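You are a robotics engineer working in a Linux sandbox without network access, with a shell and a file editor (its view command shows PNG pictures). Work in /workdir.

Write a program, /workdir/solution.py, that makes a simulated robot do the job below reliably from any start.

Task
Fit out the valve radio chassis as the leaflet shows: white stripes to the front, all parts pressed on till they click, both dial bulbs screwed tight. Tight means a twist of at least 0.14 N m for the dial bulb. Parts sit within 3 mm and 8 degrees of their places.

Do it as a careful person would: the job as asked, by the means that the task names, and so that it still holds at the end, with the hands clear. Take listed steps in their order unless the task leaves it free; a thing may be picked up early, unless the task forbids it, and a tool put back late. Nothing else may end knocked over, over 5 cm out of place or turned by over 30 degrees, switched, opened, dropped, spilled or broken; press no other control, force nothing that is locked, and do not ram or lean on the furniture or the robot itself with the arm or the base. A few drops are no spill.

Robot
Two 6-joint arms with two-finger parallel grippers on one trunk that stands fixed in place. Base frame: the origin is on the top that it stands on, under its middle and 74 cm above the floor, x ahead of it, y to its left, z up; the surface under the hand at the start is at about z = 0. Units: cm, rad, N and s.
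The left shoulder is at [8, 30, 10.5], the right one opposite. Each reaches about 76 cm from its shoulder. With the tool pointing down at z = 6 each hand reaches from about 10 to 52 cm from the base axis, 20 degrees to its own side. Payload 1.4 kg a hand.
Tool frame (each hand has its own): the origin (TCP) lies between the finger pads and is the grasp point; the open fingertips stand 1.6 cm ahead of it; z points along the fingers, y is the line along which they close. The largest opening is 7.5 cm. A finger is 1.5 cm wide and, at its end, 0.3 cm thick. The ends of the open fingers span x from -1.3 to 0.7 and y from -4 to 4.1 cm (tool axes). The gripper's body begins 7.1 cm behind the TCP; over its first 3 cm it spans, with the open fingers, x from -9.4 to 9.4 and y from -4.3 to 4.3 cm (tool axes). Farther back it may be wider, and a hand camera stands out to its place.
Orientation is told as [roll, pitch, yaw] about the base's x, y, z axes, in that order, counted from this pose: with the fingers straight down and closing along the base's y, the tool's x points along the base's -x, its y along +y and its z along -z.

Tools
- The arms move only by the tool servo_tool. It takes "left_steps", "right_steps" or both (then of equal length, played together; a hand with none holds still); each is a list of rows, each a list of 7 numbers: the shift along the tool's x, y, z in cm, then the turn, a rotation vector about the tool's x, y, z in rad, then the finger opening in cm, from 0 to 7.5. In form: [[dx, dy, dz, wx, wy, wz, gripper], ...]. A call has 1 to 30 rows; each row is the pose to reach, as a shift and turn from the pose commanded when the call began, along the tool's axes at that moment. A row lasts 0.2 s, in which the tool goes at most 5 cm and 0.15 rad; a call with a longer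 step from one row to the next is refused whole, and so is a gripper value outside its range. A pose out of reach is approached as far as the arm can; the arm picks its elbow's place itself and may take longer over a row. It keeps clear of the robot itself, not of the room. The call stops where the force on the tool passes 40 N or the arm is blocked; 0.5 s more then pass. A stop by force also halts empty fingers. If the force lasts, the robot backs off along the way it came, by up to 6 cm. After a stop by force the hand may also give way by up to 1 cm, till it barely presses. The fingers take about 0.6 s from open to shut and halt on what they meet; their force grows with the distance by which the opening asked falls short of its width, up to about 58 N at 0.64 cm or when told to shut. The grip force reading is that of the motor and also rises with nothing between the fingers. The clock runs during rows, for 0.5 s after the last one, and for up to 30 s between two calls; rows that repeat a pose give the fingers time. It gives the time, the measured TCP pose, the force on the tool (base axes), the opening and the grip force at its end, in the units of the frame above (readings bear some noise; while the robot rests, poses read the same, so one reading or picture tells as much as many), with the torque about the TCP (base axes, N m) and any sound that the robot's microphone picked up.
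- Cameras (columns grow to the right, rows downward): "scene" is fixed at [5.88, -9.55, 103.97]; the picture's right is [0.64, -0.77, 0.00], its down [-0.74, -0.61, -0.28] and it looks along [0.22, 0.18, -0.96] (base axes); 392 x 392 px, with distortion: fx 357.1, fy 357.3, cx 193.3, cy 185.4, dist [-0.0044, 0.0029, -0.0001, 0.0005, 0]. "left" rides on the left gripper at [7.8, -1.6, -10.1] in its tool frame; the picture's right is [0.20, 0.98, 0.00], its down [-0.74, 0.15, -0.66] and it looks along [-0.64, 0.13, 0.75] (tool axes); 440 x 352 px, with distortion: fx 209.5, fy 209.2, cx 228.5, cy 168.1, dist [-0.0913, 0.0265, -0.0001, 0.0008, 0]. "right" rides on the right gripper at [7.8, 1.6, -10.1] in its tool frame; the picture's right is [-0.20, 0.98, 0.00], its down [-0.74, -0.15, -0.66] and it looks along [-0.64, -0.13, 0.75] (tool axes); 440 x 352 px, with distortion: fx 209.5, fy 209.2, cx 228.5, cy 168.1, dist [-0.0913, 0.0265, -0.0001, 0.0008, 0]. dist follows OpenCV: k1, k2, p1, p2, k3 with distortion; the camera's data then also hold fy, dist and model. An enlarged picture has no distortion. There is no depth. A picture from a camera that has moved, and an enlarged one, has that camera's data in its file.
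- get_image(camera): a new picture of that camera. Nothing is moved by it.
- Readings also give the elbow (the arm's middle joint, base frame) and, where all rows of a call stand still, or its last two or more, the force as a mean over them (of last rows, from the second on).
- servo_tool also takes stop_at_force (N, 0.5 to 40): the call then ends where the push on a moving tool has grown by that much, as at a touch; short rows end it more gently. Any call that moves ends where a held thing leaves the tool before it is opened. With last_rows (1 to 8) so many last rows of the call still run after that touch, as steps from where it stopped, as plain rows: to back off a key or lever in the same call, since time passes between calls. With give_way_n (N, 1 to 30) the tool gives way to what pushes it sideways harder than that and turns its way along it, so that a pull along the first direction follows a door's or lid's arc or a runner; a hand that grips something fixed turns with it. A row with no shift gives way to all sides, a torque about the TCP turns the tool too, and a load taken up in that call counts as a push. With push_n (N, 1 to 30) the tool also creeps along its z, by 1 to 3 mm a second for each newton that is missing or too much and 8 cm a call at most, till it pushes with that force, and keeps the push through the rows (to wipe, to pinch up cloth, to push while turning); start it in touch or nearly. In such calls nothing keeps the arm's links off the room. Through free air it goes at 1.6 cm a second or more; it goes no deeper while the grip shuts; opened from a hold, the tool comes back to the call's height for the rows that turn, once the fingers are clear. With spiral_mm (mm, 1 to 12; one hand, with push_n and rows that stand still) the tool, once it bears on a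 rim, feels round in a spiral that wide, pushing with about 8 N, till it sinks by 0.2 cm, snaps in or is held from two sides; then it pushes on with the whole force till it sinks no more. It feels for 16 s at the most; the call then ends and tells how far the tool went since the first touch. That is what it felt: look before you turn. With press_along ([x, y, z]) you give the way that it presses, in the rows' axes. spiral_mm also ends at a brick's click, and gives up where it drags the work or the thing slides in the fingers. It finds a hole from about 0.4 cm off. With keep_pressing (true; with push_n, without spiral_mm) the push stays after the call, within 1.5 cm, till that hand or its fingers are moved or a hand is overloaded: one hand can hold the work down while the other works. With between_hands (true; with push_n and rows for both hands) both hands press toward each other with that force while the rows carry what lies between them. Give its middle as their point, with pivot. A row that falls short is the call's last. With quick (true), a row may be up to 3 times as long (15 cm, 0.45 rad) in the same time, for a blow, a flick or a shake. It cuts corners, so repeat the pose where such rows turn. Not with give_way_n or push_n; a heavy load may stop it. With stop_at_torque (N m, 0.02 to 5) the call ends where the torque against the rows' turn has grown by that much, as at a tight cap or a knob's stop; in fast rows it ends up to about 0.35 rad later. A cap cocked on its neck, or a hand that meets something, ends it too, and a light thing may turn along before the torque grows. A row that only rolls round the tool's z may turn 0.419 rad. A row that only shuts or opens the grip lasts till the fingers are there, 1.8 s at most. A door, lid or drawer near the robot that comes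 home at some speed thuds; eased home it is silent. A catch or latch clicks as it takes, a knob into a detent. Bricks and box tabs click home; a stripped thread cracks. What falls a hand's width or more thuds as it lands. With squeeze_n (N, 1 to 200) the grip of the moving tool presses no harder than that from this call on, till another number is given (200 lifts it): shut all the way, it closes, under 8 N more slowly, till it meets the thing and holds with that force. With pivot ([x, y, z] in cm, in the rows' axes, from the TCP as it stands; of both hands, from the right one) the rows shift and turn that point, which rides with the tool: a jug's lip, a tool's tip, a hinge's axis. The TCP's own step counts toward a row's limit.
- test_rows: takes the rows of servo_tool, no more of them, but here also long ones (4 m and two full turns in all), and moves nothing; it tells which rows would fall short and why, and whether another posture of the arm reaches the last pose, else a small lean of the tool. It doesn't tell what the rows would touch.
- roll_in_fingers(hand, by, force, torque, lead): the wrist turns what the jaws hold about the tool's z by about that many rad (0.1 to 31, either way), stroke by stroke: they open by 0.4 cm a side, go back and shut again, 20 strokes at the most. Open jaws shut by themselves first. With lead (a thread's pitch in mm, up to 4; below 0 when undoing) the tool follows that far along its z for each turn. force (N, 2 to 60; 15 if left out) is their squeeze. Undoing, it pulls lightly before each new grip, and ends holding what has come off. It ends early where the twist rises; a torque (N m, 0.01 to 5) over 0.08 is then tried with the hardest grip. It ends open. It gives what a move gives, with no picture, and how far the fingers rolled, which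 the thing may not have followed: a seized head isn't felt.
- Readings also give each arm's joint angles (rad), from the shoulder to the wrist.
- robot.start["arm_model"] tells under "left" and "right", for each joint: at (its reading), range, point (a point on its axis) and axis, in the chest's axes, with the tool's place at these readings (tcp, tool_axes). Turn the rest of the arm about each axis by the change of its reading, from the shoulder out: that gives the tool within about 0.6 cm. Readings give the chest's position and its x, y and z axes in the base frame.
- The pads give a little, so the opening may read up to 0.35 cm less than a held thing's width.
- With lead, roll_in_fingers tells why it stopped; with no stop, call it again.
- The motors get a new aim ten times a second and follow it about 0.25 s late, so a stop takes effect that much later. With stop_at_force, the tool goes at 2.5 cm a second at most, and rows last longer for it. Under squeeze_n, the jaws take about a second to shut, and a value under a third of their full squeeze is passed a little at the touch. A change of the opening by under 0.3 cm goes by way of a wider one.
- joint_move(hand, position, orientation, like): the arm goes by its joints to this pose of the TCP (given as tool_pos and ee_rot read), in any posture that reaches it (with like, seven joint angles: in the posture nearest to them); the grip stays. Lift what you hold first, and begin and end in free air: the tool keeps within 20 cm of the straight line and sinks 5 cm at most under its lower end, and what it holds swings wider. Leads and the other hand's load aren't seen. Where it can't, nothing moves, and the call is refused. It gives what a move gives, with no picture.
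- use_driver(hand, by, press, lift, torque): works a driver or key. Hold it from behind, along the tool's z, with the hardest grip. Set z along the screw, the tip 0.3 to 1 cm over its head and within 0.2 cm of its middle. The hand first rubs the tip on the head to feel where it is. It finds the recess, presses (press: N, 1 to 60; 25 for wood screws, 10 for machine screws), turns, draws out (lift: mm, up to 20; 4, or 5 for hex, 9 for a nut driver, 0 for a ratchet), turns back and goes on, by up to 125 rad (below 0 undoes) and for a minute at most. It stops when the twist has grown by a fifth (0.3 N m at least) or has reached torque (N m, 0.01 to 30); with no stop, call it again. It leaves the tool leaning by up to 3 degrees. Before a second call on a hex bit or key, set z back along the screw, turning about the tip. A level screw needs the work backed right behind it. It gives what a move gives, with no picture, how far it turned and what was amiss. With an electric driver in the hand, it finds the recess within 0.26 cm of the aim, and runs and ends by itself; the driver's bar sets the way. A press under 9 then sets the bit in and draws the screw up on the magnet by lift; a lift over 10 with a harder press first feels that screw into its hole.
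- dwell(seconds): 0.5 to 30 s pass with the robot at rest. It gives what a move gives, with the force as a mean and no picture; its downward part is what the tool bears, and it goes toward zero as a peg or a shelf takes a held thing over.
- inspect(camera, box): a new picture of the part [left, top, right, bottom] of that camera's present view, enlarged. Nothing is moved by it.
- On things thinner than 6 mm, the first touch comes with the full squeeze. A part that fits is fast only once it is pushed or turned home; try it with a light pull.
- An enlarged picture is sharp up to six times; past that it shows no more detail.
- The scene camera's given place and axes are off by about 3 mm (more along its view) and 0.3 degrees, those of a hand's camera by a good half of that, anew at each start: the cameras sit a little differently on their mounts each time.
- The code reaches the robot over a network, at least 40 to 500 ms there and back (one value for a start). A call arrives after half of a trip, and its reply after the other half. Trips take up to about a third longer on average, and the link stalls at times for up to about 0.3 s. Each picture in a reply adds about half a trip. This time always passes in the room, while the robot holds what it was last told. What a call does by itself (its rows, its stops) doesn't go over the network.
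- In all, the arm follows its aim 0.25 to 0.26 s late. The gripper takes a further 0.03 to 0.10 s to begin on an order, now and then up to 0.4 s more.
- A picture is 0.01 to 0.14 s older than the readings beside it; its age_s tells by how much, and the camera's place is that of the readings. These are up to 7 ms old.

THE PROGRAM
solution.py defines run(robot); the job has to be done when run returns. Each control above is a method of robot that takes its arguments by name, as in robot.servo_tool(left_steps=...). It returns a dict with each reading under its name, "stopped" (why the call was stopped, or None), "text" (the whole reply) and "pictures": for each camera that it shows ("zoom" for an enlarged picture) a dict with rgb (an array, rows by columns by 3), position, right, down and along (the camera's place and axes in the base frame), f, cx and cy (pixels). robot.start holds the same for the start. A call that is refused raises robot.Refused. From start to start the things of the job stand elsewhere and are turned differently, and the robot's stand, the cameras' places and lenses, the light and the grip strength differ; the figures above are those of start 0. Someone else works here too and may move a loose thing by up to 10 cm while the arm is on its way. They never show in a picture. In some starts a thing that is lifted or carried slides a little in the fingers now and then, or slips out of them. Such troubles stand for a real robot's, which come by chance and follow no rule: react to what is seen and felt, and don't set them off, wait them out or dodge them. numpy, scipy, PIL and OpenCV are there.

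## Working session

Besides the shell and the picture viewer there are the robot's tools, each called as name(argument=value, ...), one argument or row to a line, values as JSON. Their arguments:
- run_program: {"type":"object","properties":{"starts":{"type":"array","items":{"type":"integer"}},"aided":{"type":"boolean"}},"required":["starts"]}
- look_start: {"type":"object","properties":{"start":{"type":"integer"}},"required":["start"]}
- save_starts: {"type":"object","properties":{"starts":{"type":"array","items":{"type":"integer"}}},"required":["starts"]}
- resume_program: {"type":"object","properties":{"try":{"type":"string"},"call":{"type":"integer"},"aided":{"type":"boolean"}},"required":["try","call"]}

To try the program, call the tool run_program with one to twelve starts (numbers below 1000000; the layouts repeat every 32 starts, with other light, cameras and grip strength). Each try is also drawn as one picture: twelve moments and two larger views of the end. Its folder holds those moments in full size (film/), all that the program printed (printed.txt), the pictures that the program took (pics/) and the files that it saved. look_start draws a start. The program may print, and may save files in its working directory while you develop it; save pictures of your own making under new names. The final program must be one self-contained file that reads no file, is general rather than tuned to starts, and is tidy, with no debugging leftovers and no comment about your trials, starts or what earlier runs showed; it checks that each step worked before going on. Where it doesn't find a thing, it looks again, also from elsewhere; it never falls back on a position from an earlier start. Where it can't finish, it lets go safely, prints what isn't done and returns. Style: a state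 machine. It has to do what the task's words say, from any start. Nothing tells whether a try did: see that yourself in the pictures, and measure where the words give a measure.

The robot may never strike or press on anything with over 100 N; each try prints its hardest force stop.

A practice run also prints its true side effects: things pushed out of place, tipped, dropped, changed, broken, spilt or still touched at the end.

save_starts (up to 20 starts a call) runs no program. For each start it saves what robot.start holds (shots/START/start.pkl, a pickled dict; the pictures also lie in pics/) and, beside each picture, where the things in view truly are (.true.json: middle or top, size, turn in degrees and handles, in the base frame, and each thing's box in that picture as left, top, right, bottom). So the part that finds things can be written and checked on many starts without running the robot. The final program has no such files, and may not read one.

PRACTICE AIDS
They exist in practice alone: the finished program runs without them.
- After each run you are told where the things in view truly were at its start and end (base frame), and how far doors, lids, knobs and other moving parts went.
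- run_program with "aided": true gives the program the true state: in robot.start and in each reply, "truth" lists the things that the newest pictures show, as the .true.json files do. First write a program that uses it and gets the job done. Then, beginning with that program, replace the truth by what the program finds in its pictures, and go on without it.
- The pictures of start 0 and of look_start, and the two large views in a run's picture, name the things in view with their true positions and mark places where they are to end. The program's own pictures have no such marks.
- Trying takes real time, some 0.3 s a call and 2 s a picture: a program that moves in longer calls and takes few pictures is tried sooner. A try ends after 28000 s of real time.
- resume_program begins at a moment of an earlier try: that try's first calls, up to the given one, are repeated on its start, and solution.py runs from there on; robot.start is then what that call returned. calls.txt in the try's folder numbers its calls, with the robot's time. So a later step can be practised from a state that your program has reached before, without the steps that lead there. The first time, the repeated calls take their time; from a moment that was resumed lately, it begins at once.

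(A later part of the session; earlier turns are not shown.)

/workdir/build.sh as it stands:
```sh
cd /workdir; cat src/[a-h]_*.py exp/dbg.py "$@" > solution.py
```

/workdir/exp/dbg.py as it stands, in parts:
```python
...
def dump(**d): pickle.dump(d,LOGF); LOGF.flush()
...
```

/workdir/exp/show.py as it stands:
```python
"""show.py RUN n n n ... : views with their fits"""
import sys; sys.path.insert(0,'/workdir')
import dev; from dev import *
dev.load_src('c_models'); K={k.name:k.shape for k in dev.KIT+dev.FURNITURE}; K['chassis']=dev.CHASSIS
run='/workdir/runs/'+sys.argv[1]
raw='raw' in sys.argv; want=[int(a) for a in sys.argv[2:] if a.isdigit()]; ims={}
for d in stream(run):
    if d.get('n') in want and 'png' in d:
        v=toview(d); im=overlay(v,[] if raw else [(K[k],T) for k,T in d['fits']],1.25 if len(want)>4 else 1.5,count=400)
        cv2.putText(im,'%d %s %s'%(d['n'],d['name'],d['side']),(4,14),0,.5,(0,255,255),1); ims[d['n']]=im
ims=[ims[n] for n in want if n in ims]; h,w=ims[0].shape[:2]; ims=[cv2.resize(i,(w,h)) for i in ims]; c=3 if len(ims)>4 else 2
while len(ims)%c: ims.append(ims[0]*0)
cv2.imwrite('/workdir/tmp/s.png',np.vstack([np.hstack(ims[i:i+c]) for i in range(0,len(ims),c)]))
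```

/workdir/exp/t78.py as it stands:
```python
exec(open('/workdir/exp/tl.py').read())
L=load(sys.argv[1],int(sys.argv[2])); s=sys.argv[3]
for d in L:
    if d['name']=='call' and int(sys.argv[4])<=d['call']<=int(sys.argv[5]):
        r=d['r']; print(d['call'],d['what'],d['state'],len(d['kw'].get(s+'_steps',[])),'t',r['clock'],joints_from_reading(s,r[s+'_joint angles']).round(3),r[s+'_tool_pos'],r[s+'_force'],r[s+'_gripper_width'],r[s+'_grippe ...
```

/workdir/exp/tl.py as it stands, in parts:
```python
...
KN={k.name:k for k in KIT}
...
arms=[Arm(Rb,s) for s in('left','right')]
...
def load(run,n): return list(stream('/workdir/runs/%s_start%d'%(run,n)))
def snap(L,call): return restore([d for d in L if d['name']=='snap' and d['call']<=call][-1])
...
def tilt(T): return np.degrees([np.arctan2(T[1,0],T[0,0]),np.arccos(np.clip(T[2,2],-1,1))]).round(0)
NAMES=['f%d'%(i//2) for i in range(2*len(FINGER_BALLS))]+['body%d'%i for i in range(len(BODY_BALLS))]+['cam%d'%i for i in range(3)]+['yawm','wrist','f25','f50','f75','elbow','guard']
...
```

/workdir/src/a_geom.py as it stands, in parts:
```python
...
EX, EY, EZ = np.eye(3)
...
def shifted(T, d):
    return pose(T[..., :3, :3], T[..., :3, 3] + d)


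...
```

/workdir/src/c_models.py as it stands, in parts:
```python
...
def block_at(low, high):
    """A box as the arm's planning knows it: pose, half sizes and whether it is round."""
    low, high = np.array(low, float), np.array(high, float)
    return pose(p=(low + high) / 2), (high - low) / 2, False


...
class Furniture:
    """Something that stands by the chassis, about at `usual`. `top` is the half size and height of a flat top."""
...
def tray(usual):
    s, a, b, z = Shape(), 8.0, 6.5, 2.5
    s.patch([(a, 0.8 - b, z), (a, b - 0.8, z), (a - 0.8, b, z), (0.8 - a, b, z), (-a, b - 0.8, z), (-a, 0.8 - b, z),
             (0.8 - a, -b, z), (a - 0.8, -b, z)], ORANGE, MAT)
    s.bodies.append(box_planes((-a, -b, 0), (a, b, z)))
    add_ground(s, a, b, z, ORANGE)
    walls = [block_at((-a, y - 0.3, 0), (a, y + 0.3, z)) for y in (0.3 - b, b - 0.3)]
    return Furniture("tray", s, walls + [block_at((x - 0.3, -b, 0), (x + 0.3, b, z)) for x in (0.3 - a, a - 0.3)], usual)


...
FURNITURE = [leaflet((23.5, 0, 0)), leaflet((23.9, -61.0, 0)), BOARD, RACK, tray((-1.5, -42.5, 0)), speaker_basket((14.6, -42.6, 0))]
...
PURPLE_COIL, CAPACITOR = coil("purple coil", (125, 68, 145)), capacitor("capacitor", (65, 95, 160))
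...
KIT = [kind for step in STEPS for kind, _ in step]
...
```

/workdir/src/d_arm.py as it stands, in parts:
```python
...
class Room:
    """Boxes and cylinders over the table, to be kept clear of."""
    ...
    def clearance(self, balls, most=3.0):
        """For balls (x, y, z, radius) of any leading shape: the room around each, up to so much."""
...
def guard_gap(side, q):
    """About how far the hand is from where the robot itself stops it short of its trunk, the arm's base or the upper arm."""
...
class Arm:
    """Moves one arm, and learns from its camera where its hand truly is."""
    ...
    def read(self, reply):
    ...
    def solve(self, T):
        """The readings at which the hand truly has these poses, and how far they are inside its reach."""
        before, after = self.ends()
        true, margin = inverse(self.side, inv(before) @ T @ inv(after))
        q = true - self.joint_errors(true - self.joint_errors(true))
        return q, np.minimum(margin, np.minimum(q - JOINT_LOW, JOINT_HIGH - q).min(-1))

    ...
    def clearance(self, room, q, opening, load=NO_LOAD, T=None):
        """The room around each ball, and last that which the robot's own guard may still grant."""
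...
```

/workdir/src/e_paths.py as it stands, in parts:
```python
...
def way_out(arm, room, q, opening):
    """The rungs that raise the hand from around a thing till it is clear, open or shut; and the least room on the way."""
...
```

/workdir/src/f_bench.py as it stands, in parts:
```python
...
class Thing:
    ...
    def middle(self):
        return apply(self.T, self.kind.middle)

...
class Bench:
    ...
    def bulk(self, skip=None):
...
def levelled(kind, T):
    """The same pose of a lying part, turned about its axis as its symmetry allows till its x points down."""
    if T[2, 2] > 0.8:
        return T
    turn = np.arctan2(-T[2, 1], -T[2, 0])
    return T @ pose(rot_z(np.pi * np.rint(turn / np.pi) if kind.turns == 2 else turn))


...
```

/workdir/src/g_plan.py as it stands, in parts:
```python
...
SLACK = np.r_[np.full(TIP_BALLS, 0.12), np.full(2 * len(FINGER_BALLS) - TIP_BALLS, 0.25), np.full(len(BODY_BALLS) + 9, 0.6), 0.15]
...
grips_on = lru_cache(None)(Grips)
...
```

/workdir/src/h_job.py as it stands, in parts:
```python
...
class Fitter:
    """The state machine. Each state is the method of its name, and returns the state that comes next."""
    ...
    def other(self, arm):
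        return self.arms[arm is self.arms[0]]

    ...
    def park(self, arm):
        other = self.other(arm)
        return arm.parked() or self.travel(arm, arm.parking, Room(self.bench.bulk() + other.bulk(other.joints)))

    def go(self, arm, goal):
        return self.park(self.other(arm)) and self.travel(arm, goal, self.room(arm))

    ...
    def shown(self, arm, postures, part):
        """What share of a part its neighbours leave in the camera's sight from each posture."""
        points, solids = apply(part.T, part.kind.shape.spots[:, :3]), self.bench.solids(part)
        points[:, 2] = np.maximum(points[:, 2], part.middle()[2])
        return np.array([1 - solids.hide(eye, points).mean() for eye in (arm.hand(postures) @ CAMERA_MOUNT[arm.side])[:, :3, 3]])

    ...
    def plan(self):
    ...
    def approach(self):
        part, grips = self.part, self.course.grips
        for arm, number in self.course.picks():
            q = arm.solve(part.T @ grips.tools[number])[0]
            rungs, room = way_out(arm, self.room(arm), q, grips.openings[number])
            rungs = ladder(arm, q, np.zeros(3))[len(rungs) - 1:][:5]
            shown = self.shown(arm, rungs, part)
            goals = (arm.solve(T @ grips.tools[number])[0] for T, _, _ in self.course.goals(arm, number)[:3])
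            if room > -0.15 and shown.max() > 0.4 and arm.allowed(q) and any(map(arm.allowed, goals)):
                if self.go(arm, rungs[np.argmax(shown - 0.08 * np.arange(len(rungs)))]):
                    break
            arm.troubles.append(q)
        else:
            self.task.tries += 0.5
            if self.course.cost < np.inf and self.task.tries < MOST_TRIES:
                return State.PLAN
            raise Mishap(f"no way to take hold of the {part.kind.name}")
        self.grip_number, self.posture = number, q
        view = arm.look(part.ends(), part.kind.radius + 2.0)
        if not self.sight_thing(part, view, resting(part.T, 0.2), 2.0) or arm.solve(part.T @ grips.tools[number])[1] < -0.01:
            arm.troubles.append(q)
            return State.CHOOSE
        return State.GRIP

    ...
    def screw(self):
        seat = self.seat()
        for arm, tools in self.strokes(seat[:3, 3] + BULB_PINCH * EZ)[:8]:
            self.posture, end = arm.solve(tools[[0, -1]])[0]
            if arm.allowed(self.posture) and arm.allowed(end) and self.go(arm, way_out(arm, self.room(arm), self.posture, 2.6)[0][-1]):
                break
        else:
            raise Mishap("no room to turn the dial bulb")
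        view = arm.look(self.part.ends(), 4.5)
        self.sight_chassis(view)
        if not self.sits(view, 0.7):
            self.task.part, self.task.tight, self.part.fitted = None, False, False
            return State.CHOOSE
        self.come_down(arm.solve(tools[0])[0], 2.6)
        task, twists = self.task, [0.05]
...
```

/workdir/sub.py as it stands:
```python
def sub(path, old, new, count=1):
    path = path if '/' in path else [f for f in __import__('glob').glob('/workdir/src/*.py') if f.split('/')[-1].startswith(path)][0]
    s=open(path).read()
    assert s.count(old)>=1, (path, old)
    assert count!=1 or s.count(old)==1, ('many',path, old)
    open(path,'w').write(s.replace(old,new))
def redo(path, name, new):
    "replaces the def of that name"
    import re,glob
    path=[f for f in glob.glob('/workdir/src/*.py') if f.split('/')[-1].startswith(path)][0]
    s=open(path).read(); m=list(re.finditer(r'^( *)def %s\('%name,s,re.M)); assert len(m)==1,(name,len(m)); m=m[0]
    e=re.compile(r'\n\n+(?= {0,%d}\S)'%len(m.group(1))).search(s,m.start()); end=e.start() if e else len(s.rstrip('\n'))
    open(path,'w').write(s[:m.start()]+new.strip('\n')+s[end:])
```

View /workdir/tmp/s.png

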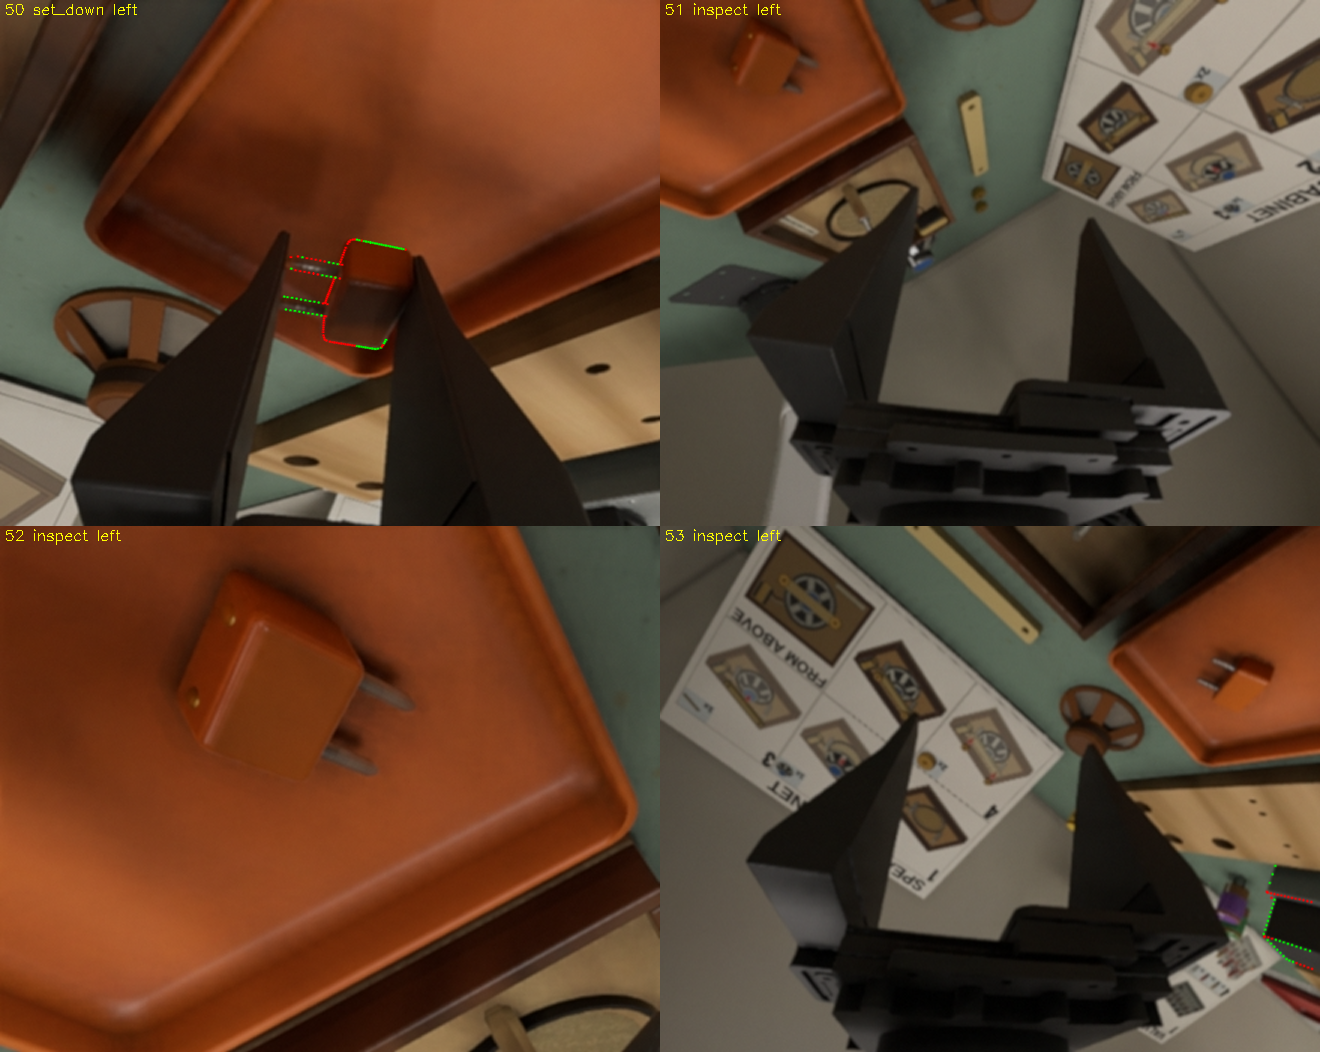

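```bash
cd /workdir && cat > tmp/e111.py <<'E'
from sub import *
sub('c','''    return Furniture("tray", s, walls + [block_at((x - 0.3, -b, 0), (x + 0.3, b, z)) for x in (0.3 - a, a - 0.3)], usual)''',
'''    walls += [block_at((x - 0.3, -b, 0), (x + 0.3, b, z)) for x in (0.3 - a, a - 0.3)]
    return Furniture("tray", s, walls + [block_at((-a, -b, 0), (a, b, 0.6))], usual)''')
E
PYTHONPATH=. python tmp/e111.py; ./lg 029 36 1058 1140 | head -50; for r in runs/0*_start4 runs/0*_start36; do echo $r; grep -c DONE $r/out.txt; grep "thing capacitor" $r/out.txt | head -2; done; sed -n 60,118p exp/dbg.py
```

```text
CHECK t1061 c519 v64
INSPECT t1061 c519 v64 capacitor
 best 0.52 n292 s0.3 view 66
 best 0.44 n294 s0.4 view 66
 sight_thing 0.52 n292 s0.1 view 66
 thing capacitor True [-0.93 11.47 1.55] [-129.85 90.33]
 plan capacitor cost 8.80 stops 219 928
APPROACH t1064 c523 v66
 pick right 478 of 2400 z [-0.16 -0.82 -0.55]
 plan capacitor cost 13.20 stops 42 928
 plan capacitor cost 13.50 stops 42 928
APPROACH t1064 c539 v66
 allowed False 1.0 [-1.84 -0.63 2.69 0.53 0.1 -0.18]
 allowed False 0.3 [-1.39 -0.3 2.55 1.06 0.31 -2.03]
 allowed False 0.7 [-1.83 -0.57 2.66 0.55 0.14 -0.13]
 pick right 478 of 2400 z [-0.16 -0.82 -0.55]
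 plan capacitor cost 16.33 stops 18 928
 plan capacitor cost 16.88 stops 18 928
APPROACH t1064 c555 v66
 allowed False 0.1 [-1.73 -0.86 2.74 0.79 0.35 0.76]
 allowed False 0.6 [-1.7 -0.85 2.82 0.46 0.27 -0.13]
 allowed False 0.6 [-2.06 -0.58 2.64 0.61 0.03 0.47]
 pick right 478 of 2400 z [-0.16 -0.82 -0.55]
 plan capacitor cost 19.85 stops 8 928
 plan capacitor cost 20.12 stops 8 928
APPROACH t1064 c563 v66
 allowed False 0.1 [-1.73 -0.86 2.74 0.79 0.35 0.76]
 pick right 478 of 2400 z [-0.16 -0.82 -0.55]
 plan capacitor cost 22.69 stops 5 928
 plan capacitor cost 23.18 stops 5 928
APPROACH t1064 c569 v66
 allowed False 0.1 [-1.73 -0.86 2.74 0.79 0.35 0.76]
 pick right 478 of 2400 z [-0.16 -0.82 -0.55]
 plan capacitor cost 25.19 stops 5 928
 plan capacitor cost 25.68 stops 5 928
APPROACH t1064 c569 v66
 allowed False 0.1 [-1.73 -0.86 2.74 0.79 0.35 0.76]
 pick right 478 of 2400 z [-0.16 -0.82 -0.55]
 plan capacitor cost 27.69 stops 3 928
 plan capacitor cost 28.18 stops 3 928
APPROACH t1064 c573 v66
 allowed False 0.1 [-1.73 -0.86 2.74 0.79 0.35 0.76]
 pick right 478 of 2400 z [-0.16 -0.82 -0.55]
 plan capacitor cost 30.19 stops 3 928
 plan capacitor cost 30.69 stops 3 928
APPROACH t1064 c573 v66
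 allowed False 0.1 [-1.73 -0.86 2.74 0.79 0.35 0.76]
 pick right 478 of 2400 z [-0.16 -0.82 -0.55]
 plan capacitor cost 32.69 stops 3 928
 plan capacitor cost 33.19 stops 3 928
runs/013_start4
0
runs/021_start4
1
runs/026_start36
7
    thing capacitor True [-0.8  11.41  1.59] [-129.25   90.49]
    thing capacitor True [54.56 35.42  1.55] [-22.49  90.3 ]
runs/027_start36
0
runs/028_start36
0
runs/029_start36
19
    thing capacitor True [-0.93 11.47  1.55] [-129.85   90.33]
    thing capacitor True [54.25 35.51  1.36] [177.67  89.8 ]
wrap(Fitter,'sight_load',lambda s,r,v: (say('    load',deg(difference(s.hold,s.first_hold))),NOW['view'] and NOW['view'][1]['fits'].append((s.part.kind.name,s.arm.hand()@s.hold))))
wrap(Fitter,'sight_thing',lambda s,r,t,*a: (say('    thing',t.kind.name,r,t.T[:3,3],tilt(t.T)),NOW['view'] and NOW['view'][1]['fits'].append((t.kind.name,t.T))))
wrap(Fitter,'sight_chassis',lambda s,r,*a: NOW['view'] and NOW['view'][1]['fits'].append(('chassis',s.bench.chassis)))
wrap(Fitter,'follow_chassis',lambda s,r: say('    follow chassis',r,s.bench.chassis[:3,3]))
wrap(Fitter,'sits',lambda s,r,v,w: (say('    sits',r),NOW['view'] and NOW['view'][1]['fits'].append((s.part.kind.name,s.part.T))))
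wrap(Fitter,'plan_for',lambda s,r,part,seat: say('    plan',part.kind.name,'cost %.2f'%r.cost,'stops' if r.stops else 'direct',len(r.starts.cost),len(r.seats.cost)))
wrap(Fitter,'approach',lambda s,r: say('    pick',s.arm.side,s.grip_number,'of',len(s.course.grips.exact),'z',(s.part.T@s.course.grips.tools[s.grip_number])[:3,2]))
wrap(Fitter,'carry',lambda s,r: say('    goal',s.seated,s.plank and s.plank.kind.name,s.target()[:3,3],tilt(s.target()),'q',s.arm.joints))
wrap(Fitter,'come_down',lambda s,r,q,o: say('    down',deg(difference(s.arm.hand(),s.arm.hand(q))),s.arm.force))
wrap(Fitter,'press',lambda s,r: say('    pressed',s.arm.snapped,off(s)))
wrap(Fitter,'check',lambda s,r: s.task.done or say('    FAILED',s.task.kind.name))
wrap(Fitter,'survey',lambda s,r: [say('    found',t.kind.name,t.T[:3,3],tilt(t.T)) for t in s.bench.things()])
wrap(Arm,'grip',lambda s,r,*a: say('    grip',a,s.width))
wrap(Arm,'glide',lambda s,r,path,speed,push=0,*a,**k: say('    twist %.2f'%s.twist,'z %.2f'%s.hand()[2,3]) if NOW['state']=='screw' and push else 0)
_fit_shape=fit_shape
def fit_shape(shape,*a,**k):
    r=_fit_shape(shape,*a,**k); who=sys._getframe(1).f_code.co_name
    if who in('sight_load','sits'): say('      %s %.2f n%d s%.1f'%(who,r.score,r.count,r.surprise),deg(difference(r.T,a[0])))
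    return r
_search_shape=search_shape
def search_shape(shape,*a,**k):
    r=_search_shape(shape,*a,**k); who=sys._getframe(1).f_code.co_name
    if who!='sight_chassis' or r.score<.33 or r.surprise>2.3: say('      search %s %.2f n%d s%.1f'%(who,r.score,r.count,r.surprise),'view',NOW['n'])
    return r
_stripe_turn=stripe_turn
def stripe_turn(*a):
    r=_stripe_turn(*a); say('    stripe',r,'view',NOW['n']); return r
def spy_state(name):
    f=getattr(Fitter,name)
    def g(s):
        NOW['state']=name; task=getattr(s,'task',None)
        say('%s %s t%.0f call %d view %d cpu %.0f'%(name.upper(),task.kind.name if task else '',NOW['clock'],NOW['call'],NOW['n'],time.process_time()))
        if name in('choose','finish','search'): flush_view(); dump(name='snap',state=name,call=NOW['call'],**snapshot(s))
        try: return f(s)
        except Exception as e: say('   ##',repr(e)); raise
    setattr(Fitter,name,g)
for st in State:
    if hasattr(Fitter,st.name.lower()): spy_state(st.name.lower())
def run(robot):
    f=Fitter(Spy(robot)); import os; n=int(os.getcwd().split('start')[-1])
    if n in ONLY: f.tasks=[t for t in f.tasks if any(w in t.kind.name for w in ONLY[n].split())]
    try: f.run()
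    except Exception:
        import traceback; say('CRASH',traceback.format_exc()); print('CRASH')
    finally: flush_view()
MOST_MISHAPS=10; ONLY={}
wrap(Arm,'allowed',lambda s,r,q: say('    allowed',r,'%.1f'%guard_gap(s.side,q),q) if guard_gap(s.side,q)<=1 else 0)
wrap(Fitter,'release',lambda s,r: say('    DONE',s.task.kind.name) if s.task.done else 0)
wrap(Fitter,'screw',lambda s,r: say('    DONE',s.task.kind.name) if s.task.done else 0)
wrap(Fitter,'grip',lambda s,r: say('    lifted F',s.arm.force))
wrap(Fitter,'search',lambda s,r: say('    missing',[k.name for k in set(KIT) if s.bench.missing(k)]))
_pins_side=pins_side
def pins_side(*a):
    r=_pins_side(*a); say('    pins',r,'view',NOW['n']); return r
_shift=Bench.shift
def shift(s,thing,T,but=None):
    if thing.kind in(BOARD,RACK) and np.linalg.norm(difference(T,thing.T)*[1,1,1,15,15,15])>.9: say('    plank moved',thing.kind.name,deg(difference(T,thing.T)))
    _shift(s,thing,T,but)
Bench.shift=shift
```

```bash
cd /workdir && cat > exp/t110.py <<'E'
exec(open('/workdir/exp/tl.py').read())
np.set_printoptions(precision=2,suppress=True,linewidth=200)
run,n,call,name=sys.argv[1],int(sys.argv[2]),int(sys.argv[3]),sys.argv[4]; at=np.array(eval(sys.argv[5]))
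L=load(run,n); b=snap(L,call); p=min([p for p in b.parts if p.kind.name==name],key=lambda p:np.linalg.norm(p.middle()[:2]-at)); p.T=levelled(p.kind,p.T)
print(p.T[:3,3],tilt(p.T),[ (f.kind.name,f.T[:2,3].round(1)) for f in b.furniture])
G=grips_on(p.kind)
for a,o in(arms,arms[::-1]):
    room=Room(b.bulk(p)+o.bulk(o.parking)); tools=p.T@G.tools
    q,m=a.solve(tools); ok=(m>-0.0)&(tools[:,2,2]<0)&((np.abs(tools[:,2,1])<.2)|(np.arange(len(q))>=len(G.exact)))
    k=np.flatnonzero(ok); print(a.side,len(k),'best margin %.3f'%m[tools[:,2,2]<0].max())
    if not len(k): continue
    gaps=a.clearance(room,q[k],G.openings[k])-SLACK; m2=a.solve(shifted(tools[k],p.kind.lift*EZ))[1]
    val=np.minimum(gaps[:,:-1].min(1)*3,gaps[:,-1])
    for j in np.argsort(-val)[:10]:
        print('  ',k[j],'q',q[k[j]],'m %.2f %.2f'%(m[k[j]],m2[j]),'z',tools[k[j],:3,2],'room %.2f %s'%(gaps[j,:-1].min(),NAMES[np.argmin(gaps[j,:-1])]),'guard %.2f'%gaps[j,-1])
E
python exp/t110.py 029 36 520 capacitor "(0,12)"; sed -n 60,145p src/a_geom.py
```

```text
[-0.68 11.54  1.47] [56. 90.] [('leaflet', array([48.9,  7.5])), ('leaflet', array([ 49. , -53.9])), ('board', array([ 29.6, -18.7])), ('rack', array([30.1, 33.1])), ('tray', array([ 23.8, -35.1])), ('speaker basket', array([ 39.7, -35.2]))]
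left 2825 best margin 0.693
   3028 q [-2.19 -0.14  2.38  0.95 -0.14  0.35] m 0.39 0.39 z [ 0.2  -0.03 -0.98] room 0.57 f2 guard 1.54
   7396 q [-1.95 -0.43  2.53  0.68 -0.05 -0.19] m 0.52 0.59 z [-0.03 -0.31 -0.95] room 0.69 f0 guard 1.49
   6445 q [-2.01 -0.32  2.46  0.8   0.06  0.46] m 0.57 0.58 z [-0.08 -0.13 -0.99] room 0.50 yawm guard 1.43
   5401 q [-2.04 -0.33  2.47  0.73 -0.11 -0.16] m 0.54 0.54 z [ 0.03 -0.26 -0.97] room 0.46 f0 guard 1.87
   6297 q [-1.64 -0.39  2.51  0.86  0.47  0.82] m 0.54 0.59 z [-0.42 -0.07 -0.91] room 0.44 f0 guard 1.70
   6118 q [-1.99 -0.45  2.55  0.69  0.09  0.51] m 0.51 0.57 z [-0.17 -0.25 -0.95] room 0.43 f0 guard 1.61
   7719 q [-2.12 -0.19  2.39  0.93 -0.09  0.36] m 0.46 0.46 z [ 0.14 -0.03 -0.99] room 0.59 yawm guard 1.30
   4337 q [-2.12 -0.24  2.41  0.8  -0.23 -0.25] m 0.46 0.46 z [ 0.16 -0.24 -0.96] room 0.37 f0 guard 2.23
   5277 q [-2.26 -0.2   2.41  0.84 -0.25  0.27] m 0.32 0.32 z [ 0.2  -0.2  -0.96] room 0.35 f2 guard 1.50
   4639 q [-2.13 -0.48  2.57  0.65 -0.24 -0.26] m 0.45 0.45 z [ 0.06 -0.41 -0.91] room 0.35 f0 guard 1.48
right 1948 best margin 1.051
   4550 q [ 1.42  1.1   0.69  1.45 -0.54  0.72] m 0.08 -0.00 z [-0.52 -0.03 -0.85] room -3.23 yawm guard 9.02
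   3235 q [ 1.56  0.41  1.82  0.28 -0.17  0.46] m 1.02 1.02 z [-0.16  0.55 -0.82] room -3.30 cam0 guard -0.66
   7598 q [ 1.55  0.43  1.73  0.44 -0.15  0.64] m 1.03 1.03 z [-0.14  0.48 -0.87] room -3.33 yawm guard 1.94
   6419 q [ 1.56  0.43  1.74  0.41 -0.27  0.26] m 1.02 1.03 z [-0.26  0.47 -0.84] room -3.48 cam0 guard -1.66
   6963 q [ 1.59  0.38  1.88  0.2  -0.09  0.56] m 0.99 0.99 z [-0.1   0.59 -0.8 ] room -3.49 f25 guard 0.24
   5617 q [ 1.6   0.34  1.94  0.13 -0.03  0.59] m 0.98 0.98 z [-0.05  0.62 -0.78] room -3.51 f25 guard 0.19
   3798 q [ 1.58  0.42  1.72  0.51 -0.19  0.56] m 1.00 0.96 z [-0.19  0.42 -0.89] room -3.57 yawm guard 1.38
   4128 q [ 1.6   0.35  1.86  0.31 -0.07  0.69] m 0.98 0.98 z [-0.09  0.54 -0.84] room -3.64 f25 guard 1.69
   7374 q [ 1.59  0.42  1.75  0.43 -0.19  0.42] m 0.99 0.99 z [-0.2   0.46 -0.87] room -3.71 f25 guard -0.61
   6662 q [ 1.58  0.38  1.81  0.38 -0.19  0.45] m 1.00 1.00 z [-0.2   0.48 -0.85] room -3.75 cam0 guard -0.80
        return np.atleast_2d(points) @ np.swapaxes(T[..., :3, :3], -1, -2) + T[..., None, :3, 3]
    return np.asarray(points, float) @ T[:3, :3].T + T[:3, 3]


def shifted(T, d):
    return pose(T[..., :3, :3], T[..., :3, 3] + d)


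def blend(A, B, s):
    s = np.asarray(s, float)[..., None]
    return pose(rot(s * rotvec(B[:3, :3] @ A[:3, :3].T)) @ A[:3, :3], A[:3, 3] + s * (B[:3, 3] - A[:3, 3]))


# ---------------------------------------------------------------- arm kinematics
# Joints are counted alike for both arms: swing, shoulder, elbow, wrist pitch, wrist yaw, roll.
SHOULDER_OUT, SHOULDER_Z, UPPER_ARM, FOREARM, FOREARM_BEND = 2.0, 10.5, 26.4, 25.224, 0.2402
WRIST_LINK, HAND_LENGTH, HAND_OFFSET = 7.406, 16.625, 4.40
JOINT_LOW = np.array([-2.58, -1.536, 0.035, -1.536, -1.536, -2.059])
JOINT_HIGH = np.array([2.58, 2.059, 3.054, 1.536, 1.536, 2.059])
ARM_BASE = {"left": np.array([6.0, 30.0, 0.0]), "right": np.array([6.0, -30.0, 0.0])}


def joints_from_reading(side, angles):
    s = -1.0 if side == "left" else 1.0
    return np.array([s * angles[0], angles[1], angles[3], angles[4], s * (angles[5] - np.pi / 2), s * angles[6]])


def arm_chain(side, q):
    """Tool pose, and a point and the axis of every joint, for joint angles of any leading shape."""
    q = np.asarray(q, float)
    c, s = np.cos(q[..., :1]), np.sin(q[..., :1])
    out, across = c * EX + s * EY, c * EY - s * EX

    def in_plane(a):
        return np.sin(a) * out + np.cos(a) * EZ

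    pitch = np.cumsum(q[..., 1:4], axis=-1)
    shoulder = ARM_BASE[side] + SHOULDER_OUT * out + SHOULDER_Z * EZ
    elbow = shoulder + UPPER_ARM * in_plane(pitch[..., :1])
    wrist = elbow + FOREARM * in_plane(pitch[..., 1:2] - FOREARM_BEND)
    ahead, under = in_plane(pitch[..., 2:]), in_plane(pitch[..., 2:] + np.pi / 2)
    centre = wrist + WRIST_LINK * ahead
    z = np.cos(q[..., 4:5]) * ahead + np.sin(q[..., 4:5]) * np.cross(under, ahead)
    x = np.cos(q[..., 5:]) * under + np.sin(q[..., 5:]) * np.cross(z, under)
    T = pose(np.stack([x, np.cross(z, x), z], -1), centre + HAND_LENGTH * z + HAND_OFFSET * x)
    zero = np.zeros_like(out)
    return (T, np.stack([zero + ARM_BASE[side], shoulder, elbow, wrist, centre, centre], -2),
            np.stack([zero + EZ, across, across, across, under, z], -2))


def forward(side, q):
    return arm_chain(side, q)[0]


def inverse(side, T):
    """Joint angles for tool poses, and how far the arm is from stretched or folded (below 0: out of reach)."""
    x, z = T[..., :3, 0], T[..., :3, 2]
    centre = T[..., :3, 3] - HAND_LENGTH * z - HAND_OFFSET * x - ARM_BASE[side]
    swing = np.arctan2(centre[..., 1], centre[..., 0])
    c, s = np.cos(swing)[..., None], np.sin(swing)[..., None]
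    out, across = c * EX + s * EY, c * EY - s * EX
    pitch = np.arctan2((z * out).sum(-1), z[..., 2]) % (2 * np.pi)
    yaw = -np.arcsin(np.clip((z * across).sum(-1), -1, 1))
    under = np.cos(pitch)[..., None] * out - np.sin(pitch)[..., None] * EZ
    roll = np.arctan2((x * np.cross(z, under)).sum(-1), (x * under).sum(-1))
    radius = np.hypot(centre[..., 0], centre[..., 1])
    r = radius - SHOULDER_OUT - WRIST_LINK * np.sin(pitch)
    h = centre[..., 2] - SHOULDER_Z - WRIST_LINK * np.cos(pitch)
    cosine = (r * r + h * h - UPPER_ARM ** 2 - FOREARM ** 2) / (2 * UPPER_ARM * FOREARM)
    bend = np.arccos(np.clip(cosine, -1, 1))
    shoulder = np.arctan2(r, h) - np.arctan2(FOREARM * np.sin(bend), UPPER_ARM + FOREARM * np.cos(bend))
    elbow = bend + FOREARM_BEND
    q = np.stack([swing, shoulder, elbow, pitch - shoulder - elbow, yaw, roll], -1)
    return q, np.minimum(bend - 0.25, (radius - 5.0) / 20)


def jacobian(side, q, point=None):
    """Shift (cm) of a point on the tool and turn (rad) of the tool, in base axes, for each joint."""
    T, points, axes = arm_chain(side, q)
    point = T[:3, 3] if point is None else point
    return np.vstack([np.cross(axes, point - points).T, axes.T])


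def pose_from_reading(side, reply):
    R = Rotation.from_euler("xyz", reply[side + "_ee_rot"]).as_matrix() @ TOOL_DOWN
    return pose(R, reply[side + "_tool_pos"])
```

```bash
cd /workdir && cat exp/y.py; cat runs/028_start36/printed.txt | cut -c1-260 | head -30; sed -n 520,545p runs/029_start36/calls.txt | cut -c1-260
```

```text
def run(robot):
    f=Fitter(Spy(robot)); L,R=f.arms
    for a in f.arms: f.park(a)
    Q=np.array([[-2.01,-0.32,2.46,0.8,0.06,0.46],[-2.04,-0.34,2.47,0.73,-0.11,-0.16],[-1.82,-0.44,2.55,0.78,0.28,0.67],[-2.12,-0.19,2.4,0.93,-0.09,0.36],[-1.64,-0.39,2.52,0.85,0.47,0.82],[-2.12,-0.25,2.41,0.79,-0.23,-0.25],[-2.12,-0.66,2.71,0.54,-0.26,-0.32],[-2.04,-0.2,2.38,0.89,-0.09,0.06],[-2.27,0.36,2.02,1.2,-0.29,0.14],[-2.24,0.2,2.39,0.98,-0.58,0.91],[-1.55,-0.31,2.49,0.82,0.57,0.77]])
    room=Room(TRUNK+R.bulk(R.joints))
    for q in Q:
        way = [L.aim] + [np.r_[end[0], -0.6, 1.6, 1.3, end[4:]] for end in (L.aim, q)] + [q]
        aims = np.vstack([np.linspace(a, b, 11)[1:] for a, b in zip(way, way[1:])])
        print('%.1f'%guard_gap('left',q),robot.test_rows(**L.rows(aims))["text"][26:130])
        way = [L.aim] + [np.r_[end[0], -0.95, 2.15, 1.1, end[4:]] for end in (L.aim, q)] + [q]
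        aims = np.vstack([np.linspace(a, b, 11)[1:] for a, b in zip(way, way[1:])])
        print('    ',robot.test_rows(**L.rows(aims))["text"][:130], L.clearance(room,aims,7.5).min().round(1))
        c=NOW['call']; r=route(L,room,q,7.5); print('    route',r is not None,NOW['call']-c)
1.5 : row 26, 27, 28, 29, 30 (row 26: the arm would meet the robot's body; short by 2.9 cm and 0.07 rad; ano
     every row is in reach 0.4
    route True 1
1.8 
     every row is in reach 0.5
    route True 1
1.4 : row 27, 28 (row 27: the arm would meet the robot's body; short by 1.0 cm and 0.017 rad; another postur
     every row is in reach 0.8
    route True 1
1.1 : row 25, 26, 27, 28, 29 (row 25: the arm would meet the robot's body; short by 1.4 cm and 0.035 rad; an
     every row is in reach 0.8
    route True 1
1.5 
     every row is in reach 0.4
    route True 1
2.3 
     every row is in reach 0.3
    route True 1
1.7 
     every row is in reach 1.1
    route True 1
0.8 : row 27, 28, 29 (row 27: the arm would meet the robot's body; short by 2.6 cm and 0.07 rad; another pos
     every row is in reach -0.2
    route True 1
0.9 : row 24, 25, 26, 27, 28, 29, 30 (row 24: the arm would meet the robot's body; short by 3.0 cm and 0.157
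     every row is in reach -3.3
    route True 1
0.7 : row 23, 24, 25, 26, 27, 28, 29, 30 (row 23: the arm would meet the robot's body; short by 0.6 cm and 0
     left hand would fall short: row 29 (row 29: the arm would meet the robot's body; short by 1.0 cm and 0.052 rad; another posture of -1.2
    route False 1
520 1061.7 s test_rows
521 1064.3 s servo_tool
522 1064.8 s get_image
523 1065.5 s inspect
524 1067.9 s test_rows
525 1068.3 s test_rows
526 1069.0 s test_rows
527 1069.4 s test_rows
528 1070.0 s test_rows
529 1070.4 s test_rows
530 1071.2 s test_rows
531 1071.7 s test_rows
532 1072.5 s test_rows
533 1072.9 s test_rows
534 1073.6 s test_rows
535 1074.0 s test_rows
536 1074.8 s test_rows
537 1075.3 s test_rows
538 1076.6 s test_rows
539 1077.0 s test_rows
540 1080.0 s test_rows
541 1080.4 s test_rows
542 1081.2 s test_rows
543 1081.6 s test_rows
544 1082.7 s test_rows
545 1083.2 s test_rows
```

```bash
cd /workdir && python exp/t78.py 029 36 left 515 523 | cut -c1-150; python exp/t78.py 029 36 right 515 523 | cut -c1-150; cat > exp/t111.py <<'E'
exec(open('/workdir/exp/tl.py').read())
L=load('029',36); d=[d for d in L if d['name']=='snap' and d['call']>523][0]
pickle.dump(d,open('tmp/snap36.pk','wb')); print(d['call'],[a['joints'] for a in d['arms']])
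E
python exp/t111.py
cat > exp/y.py <<'E'
class Spy2(Spy):
    def test_rows(s,**kw):
        r=s.robot.test_rows(**kw); print('   T',sys._getframe(1).f_code.co_name,list(kw)[0][0],r['text'][:330]); return r
def run(robot):
    f=Fitter(Spy2(robot)); L,R=f.arms; d=pickle.load(open('/workdir/tmp/snap36.pk','rb')); KN={k.name:k for k in KIT}
    for a in f.arms: f.park(a)
    b=f.bench; b.chassis=d['chassis']; b.surveyed=True; b.furniture=[Thing(FURNITURE[i],T) for i,T in d['furniture']]; b.parts=[Thing(KN[k],T) for k,T,_ in d['parts']]
    for a,s in zip(f.arms,d['arms']): a.errors,a.doubt,a.gain=s['errors'],s['doubt'],s['gain']
    for a,s in zip(f.arms,d['arms']):
        if np.abs(s['joints']-a.parking).max()>.2: print(a.side,f.go(a,s['joints']))
    f.task=f.tasks[7]; f.part=min([p for p in b.parts if p.kind is CAPACITOR],key=lambda p:p.T[0,3])
    al=Arm.allowed
    def allowed(s,q):
        r=al(s,q); print('allowed',s.side,r,q,'%.1f'%guard_gap(s.side,q)); return r
    Arm.allowed=allowed
    f.plan(); print(f.approach())
E
sh build.sh exp/y.py
```

```text
515 servo_tool release 0 t 1055.1 [ 1.103 -0.506  1.503  1.009  0.004 -0.003] [18.02, 53.61, 37.81] [0.2, -0.2, 0.2] 7.53 0.0 
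516 servo_tool release 0 t 1056.6 [ 1.103 -0.506  1.503  1.007  0.004 -0.003] [18.02, 53.61, 37.81] [0.3, -0.4, -0.3] 7.53 0.0 
518 servo_tool release 0 t 1059.1 [ 1.103 -0.506  1.503  1.007  0.004 -0.003] [18.02, 53.61, 37.81] [-0.2, 0.9, -0.6] 7.53 0.0 
519 servo_tool release 0 t 1061.0 [ 1.103 -0.506  1.503  1.007  0.004 -0.003] [18.02, 53.61, 37.81] [0.7, -0.6, -0.1] 7.53 0.0 
521 servo_tool inspect 0 t 1064.3 [ 1.103 -0.506  1.503  1.007  0.004 -0.003] [18.01, 53.61, 37.82] [-0.4, 0.7, 0.4] 7.53 0.1 
515 servo_tool release 5 t 1055.1 [ 0.827  0.227  1.806  1.299 -0.239  0.806] [17.91, -6.68, 8.86] [0.3, 1.2, 0.9] 3.11 51.4 
516 servo_tool release 3 t 1056.6 [ 0.827  0.227  1.806  1.299 -0.239  0.806] [17.9, -6.68, 8.86] [-1.1, 0.9, 0.6] 4.0 0.0 
518 servo_tool release 5 t 1059.1 [ 0.826  0.215  1.726  1.395 -0.239  0.805] [17.93, -6.71, 11.23] [-0.8, 0.0, -1.2] 4.0 0.0 
519 servo_tool release 3 t 1061.0 [ 0.826  0.213  1.726  1.395 -0.239  0.805] [17.94, -6.7, 11.28] [0.7, 1.1, -0.7] 7.51 0.1 
521 servo_tool inspect 8 t 1064.3 [ 1.276  0.276  1.47   1.215 -0.499  1.316] [5.53, 8.68, 17.71] [-0.3, -0.9, -0.4] 7.51 0.1 
574 [array([ 1.1  , -0.504,  1.501,  1.016,  0.005, -0.005]), array([ 1.279,  0.281,  1.461,  1.213, -0.503,  1.318])]
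```

run_program(
  starts=[36],
  aided=true,
)

```text
start 36: the program ran to its end; ended at 29 s after 24 calls; force stops 0; side effects: none; picture: runs/030_start36/film.png
truly, at the start (base frame, cm): valve radio chassis middle [25.0, 7.0, 4.4], turned -90.0 degrees; red valve middle [23.4, 36.0, 5.8], turned -70.0 degrees; red valve middle [23.4, 29.0, 5.8], turned -115.0 degrees; gold valve middle [29.8, 36.0, 5.8], turned -105.0 degrees; clear glass valve middle [29.8, 28.7, 6.2], turned -55.0 degrees; black valve middle [36.2, 36.0, 6.0], turned -120.0 degrees; green coil middle [40.7, 8.1, 3.1], turned -164.0 degrees; yellow coil middle [50.3, -20.0, 3.1], turned -67.0 degrees; purple coil middle [42.9, -2.0, 3.1], turned 20.0 degrees; screening can middle [42.6, 36.0, 5.6], turned -90.0 degrees; screening can middle [17.0, 36.0, 5.6], turned -90.0 degrees; screening can middle [17.0, 29.0, 5.6], turned -90.0 degrees; blue capacitor middle [0.7, 13.4, 1.5], turned 146.0 degrees; blue capacitor middle [51.9, 35.6, 1.5], turned -105.0 degrees; dial bulb middle [23.2, -15.4, 2.7], turned -92.0 degrees; dial bulb middle [22.9, -22.4, 2.7], turned -92.0 degrees
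truly, at the end (base frame, cm): valve radio chassis middle [25.0, 7.0, 4.4], turned -90.0 degrees; red valve middle [23.4, 36.0, 5.8], turned -70.0 degrees; red valve middle [23.4, 29.0, 5.8], turned -115.0 degrees; gold valve middle [29.8, 36.0, 5.8], turned -105.0 degrees; clear glass valve middle [29.8, 28.7, 6.2], turned -55.0 degrees; black valve middle [36.2, 36.0, 6.0], turned -120.0 degrees; green coil middle [40.7, 8.1, 3.1], turned -164.0 degrees; yellow coil middle [50.3, -20.0, 3.1], turned -67.0 degrees; purple coil middle [42.9, -2.0, 3.1], turned 20.0 degrees; screening can middle [42.6, 36.0, 5.6], turned -90.0 degrees; screening can middle [17.0, 36.0, 5.6], turned -90.0 degrees; screening can middle [17.0, 29.0, 5.6], turned -90.0 degrees; blue capacitor middle [0.7, 13.4, 1.5], turned 146.0 degrees; blue capacitor middle [51.9, 35.6, 1.5], turned -105.0 degrees; dial bulb middle [23.2, -15.4, 2.7], turned -92.0 degrees; dial bulb middle [22.9, -22.4, 2.7], turned -92.0 degrees
, 25, 26, 27, 28, 29, 30 (row 8: the arm would meet the other arm; short by 0.7 cm and 0.017 rad; another posture of the arm reaches the last pose)
   T allowed l left hand would fall short: row 16, 17, 18, 19, 20, 21, 22, 23, 24, 25, 26, 27, 28, 29, 30 (row 16: the arm would meet the other arm; short by 1.3 cm and 0.052 rad; another posture of the arm reaches the last pose)
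allowed left False [-2.13 -0.25  2.41  0.79 -0.23 -0.26] 2.3
   T allowed l left hand would fall short: row 8, 9, 10, 11, 12, 13, 14, 15, 16, 17, 18, 19, 20, 21, 22, 23, 24, 25, 26, 27, 28, 29, 30 (row 8: the arm would meet the other arm; short by 0.7 cm and 0.017 rad; no clear posture reaches the last pose from here; it does with the tool turned by [-0.017, -0.262, 0.052] rad about the base axes)
   T allowed l left hand would fall short: row 17, 18, 19, 20, 21, 22, 23, 24, 25, 26, 27, 28, 29, 30 (row 17: the arm would meet the other arm; short by 5.9 cm and 0.349 rad; no clear posture reaches the last pose from here; it does with the tool turned by [-0.017, -0.262, 0.052] rad about the base axes)
allowed left False [-1.64 -0.4   2.52  0.85  0.48  0.81] 1.5
   T allowed l left hand would fall short: row 8, 9, 10, 11, 12, 13, 14, 15, 16, 17, 18, 19, 20, 21, 22, 23, 24, 25, 26, 27, 28, 29, 30 (row 8: the arm would meet the other arm; short by 0.7 cm and 0.017 rad; another posture of the arm reaches the last pose)
   T allowed l left hand would fall short: row 16, 17, 18, 19, 20, 21, 22, 23, 24, 25, 26, 27, 28, 29, 30 (row 16: the arm would meet the other arm; short by 1.4 cm and 0.07 rad; another posture of the arm reaches the last pose)
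allowed left False [-2.18 -0.77  2.76  0.51 -0.29 -0.27] 1.2
allowed left False [-2.13 -0.19  2.39  0.93 -0.09  0.35] 1.2
allowed left False [-1.96 -0.44  2.53  0.68 -0.05 -0.2 ] 1.6
   T allowed l left hand would fall short: row 8, 9, 10, 11, 12, 13, 14, 15, 16, 17, 18, 19, 20, 21, 22, 23, 24, 25, 26, 27, 28, 29, 30 (row 8: the arm would meet the other arm; short by 0.7 cm and 0.017 rad; another posture of the arm reaches the last pose)
   T allowed l left hand would fall short: row 16, 17, 18, 19, 20, 21, 22, 23, 24, 25, 26, 27, 28, 29, 30 (row 16: the arm would meet the other arm; short by 1.5 cm and 0.07 rad; another posture of the arm reaches the last pose)
allowed left False [-2.22 -0.67  2.71  0.55 -0.34 -0.35] 1.8
allowed left False [-1.97 -0.35  2.49  0.76  0.12  0.55] 1.3
allowed left False [-2.2  -0.15  2.36  0.83 -0.27 -0.13] 1.8
State.PLAN
```

```bash
cd /workdir && cat > tmp/e112.py <<'E'
from sub import *
sub('h','''            if room > -0.15 and shown.max() > 0.4 and arm.allowed(q) and any(map(arm.allowed, goals)):
                if self.go(arm, rungs[np.argmax(shown - 0.08 * np.arange(len(rungs)))]):
''','''            if room > -0.15 and shown.max() > 0.4 and self.park(self.other(arm)) and arm.allowed(q) and any(map(arm.allowed, goals)):
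                if self.go(arm, rungs[np.argmax(shown - 0.08 * np.arange(len(rungs)))]):
''')
sub('h','''            if arm.allowed(self.posture) and arm.allowed(end) and self.go(arm, way_out(arm, self.room(arm), self.posture, 2.6)[0][-1]):
                break
''','''            if self.park(self.other(arm)) and arm.allowed(self.posture) and arm.allowed(end):
                if self.go(arm, way_out(arm, self.room(arm), self.posture, 2.6)[0][-1]):
                    break
''')
E
PYTHONPATH=. python tmp/e112.py; ./lg 029 46 1130 1200 | head -40;  for r in runs/0*_start14; do echo $r; grep -c DONE $r/out.txt; grep "thing capacitor" $r/out.txt | sort -u -k5,5 | head -5; done; grep found runs/029_start46/out.txt | head -6
```

```text
CHECK t1132 c698 v95
INSPECT t1132 c698 v95 capacitor
 follow_planks 0.34 n135 s0.7 view 96
 best 0.36 n288 s0.8 view 97
 best 0.41 n221 s0.7 view 97
 sight_thing 0.36 n286 s0.5 view 97
 thing capacitor True [54.31 73.7 2.88] [133.43 90.39]
 plan capacitor cost inf direct 0 554
APPROACH t1137 c703 v97
 ## Mishap('no way to take hold of the capacitor')
RECOVER t1137 c703 v97
INSPECT t1140 c704 v97 capacitor
 follow_planks 0.46 n85 s0.2 view 98
 best 0.53 n299 s0.8 view 99
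 best 0.44 n298 s1.0 view 99
 sight_thing 0.54 n299 s0.3 view 99
 thing capacitor True [53.77 73.6 2.1 ] [154.07 90.69]
 plan capacitor cost inf direct 0 557
APPROACH t1143 c709 v99
 ## Mishap('no way to take hold of the capacitor')
RECOVER t1143 c709 v99
INSPECT t1146 c710 v99 capacitor
 best 0.49 n294 s0.1 view 101
 best 0.42 n292 s1.0 view 101
 sight_thing 0.49 n292 s0.0 view 101
 thing capacitor True [53.88 72.96 1.8 ] [148.12 90.21]
 plan capacitor cost inf direct 0 555
APPROACH t1151 c714 v101
 ## Mishap('no way to take hold of the capacitor')
RECOVER t1151 c714 v101
INSPECT t1154 c715 v101 capacitor
 best 0.50 n292 s0.4 view 103
 best 0.42 n294 s0.2 view 103
 sight_thing 0.50 n293 s0.1 view 103
 thing capacitor True [53.6 72.57 1.48] [150.48 90.15]
 plan capacitor cost inf direct 0 551
APPROACH t1157 c719 v103
 ## Mishap('no way to take hold of the capacitor')
RECOVER t1157 c719 v103
INSPECT t1159 c720 v103 capacitor
runs/013_start14
0
runs/014_start14
0
    found leaflet [51.33 41.73  0.  ] [0.83 0.02]
    found leaflet [ 52.59 -18.27   0.  ] [0.09 0.  ]
    found board [33.84 17.58 -0.  ] [0.03 0.01]
    found rack [29.99 68.92 -0.  ] [-3.36  0.  ]
    found tray [27.02  0.67  0.  ] [1.62 0.  ]
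    found speaker basket [43.34  0.42 -0.  ] [-0.44  0.  ]
```

```bash
cd /workdir && python exp/t110.py 029 46 725 capacitor "(56,70)"; python exp/show.py 029_start46 100 101 102 103
```

```text
[53.6  72.57  1.48] [136.  90.] [('leaflet', array([51.3, 41.7])), ('leaflet', array([ 52.6, -18.3])), ('board', array([33.6, 17.5])), ('rack', array([30. , 68.9])), ('tray', array([28.4,  0.4])), ('speaker basket', array([43.7,  0.2]))]
left 30 best margin 0.730
   3790 q [0.89 1.21 0.52 0.8  0.9  1.37] m 0.03 -0.16 z [ 0.79 -0.24 -0.57] room -1.42 cam0 guard 15.34
   3985 q [ 0.78  1.13  0.63  0.83  0.19 -1.95] m 0.11 0.01 z [ 0.4   0.19 -0.9 ] room -1.65 body10 guard 15.41
   6491 q [0.86 1.12 0.68 0.66 0.79 1.18] m 0.19 0.10 z [ 0.78 -0.15 -0.61] room -2.16 cam0 guard 15.44
   2731 q [0.88 1.07 0.84 0.48 0.91 1.11] m 0.35 0.29 z [ 0.84 -0.19 -0.51] room -2.61 cam0 guard 15.54
   6432 q [0.79 1.14 0.62 0.68 0.76 1.16] m 0.13 0.01 z [ 0.76 -0.17 -0.62] room -2.62 cam0 guard 15.40
   2400 q [0.85 1.1  0.72 0.6  0.74 1.1 ] m 0.24 0.15 z [ 0.77 -0.1  -0.63] room -2.78 cam0 guard 15.47
   6902 q [0.79 1.14 0.63 0.63 0.75 0.99] m 0.15 0.03 z [ 0.78 -0.15 -0.61] room -2.84 cam0 guard 15.41
   6996 q [0.82 1.21 0.5  0.76 0.82 1.2 ] m 0.02 -0.25 z [ 0.77 -0.21 -0.6 ] room -2.90 cam0 guard 15.32
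   3705 q [0.82 1.09 0.81 0.46 0.89 1.03] m 0.33 0.26 z [ 0.83 -0.21 -0.52] room -2.92 cam0 guard 15.53
   7226 q [0.81 1.14 0.63 0.66 0.75 1.06] m 0.14 0.02 z [ 0.77 -0.15 -0.62] room -2.98 cam0 guard 15.41
right 0 best margin -0.250
```

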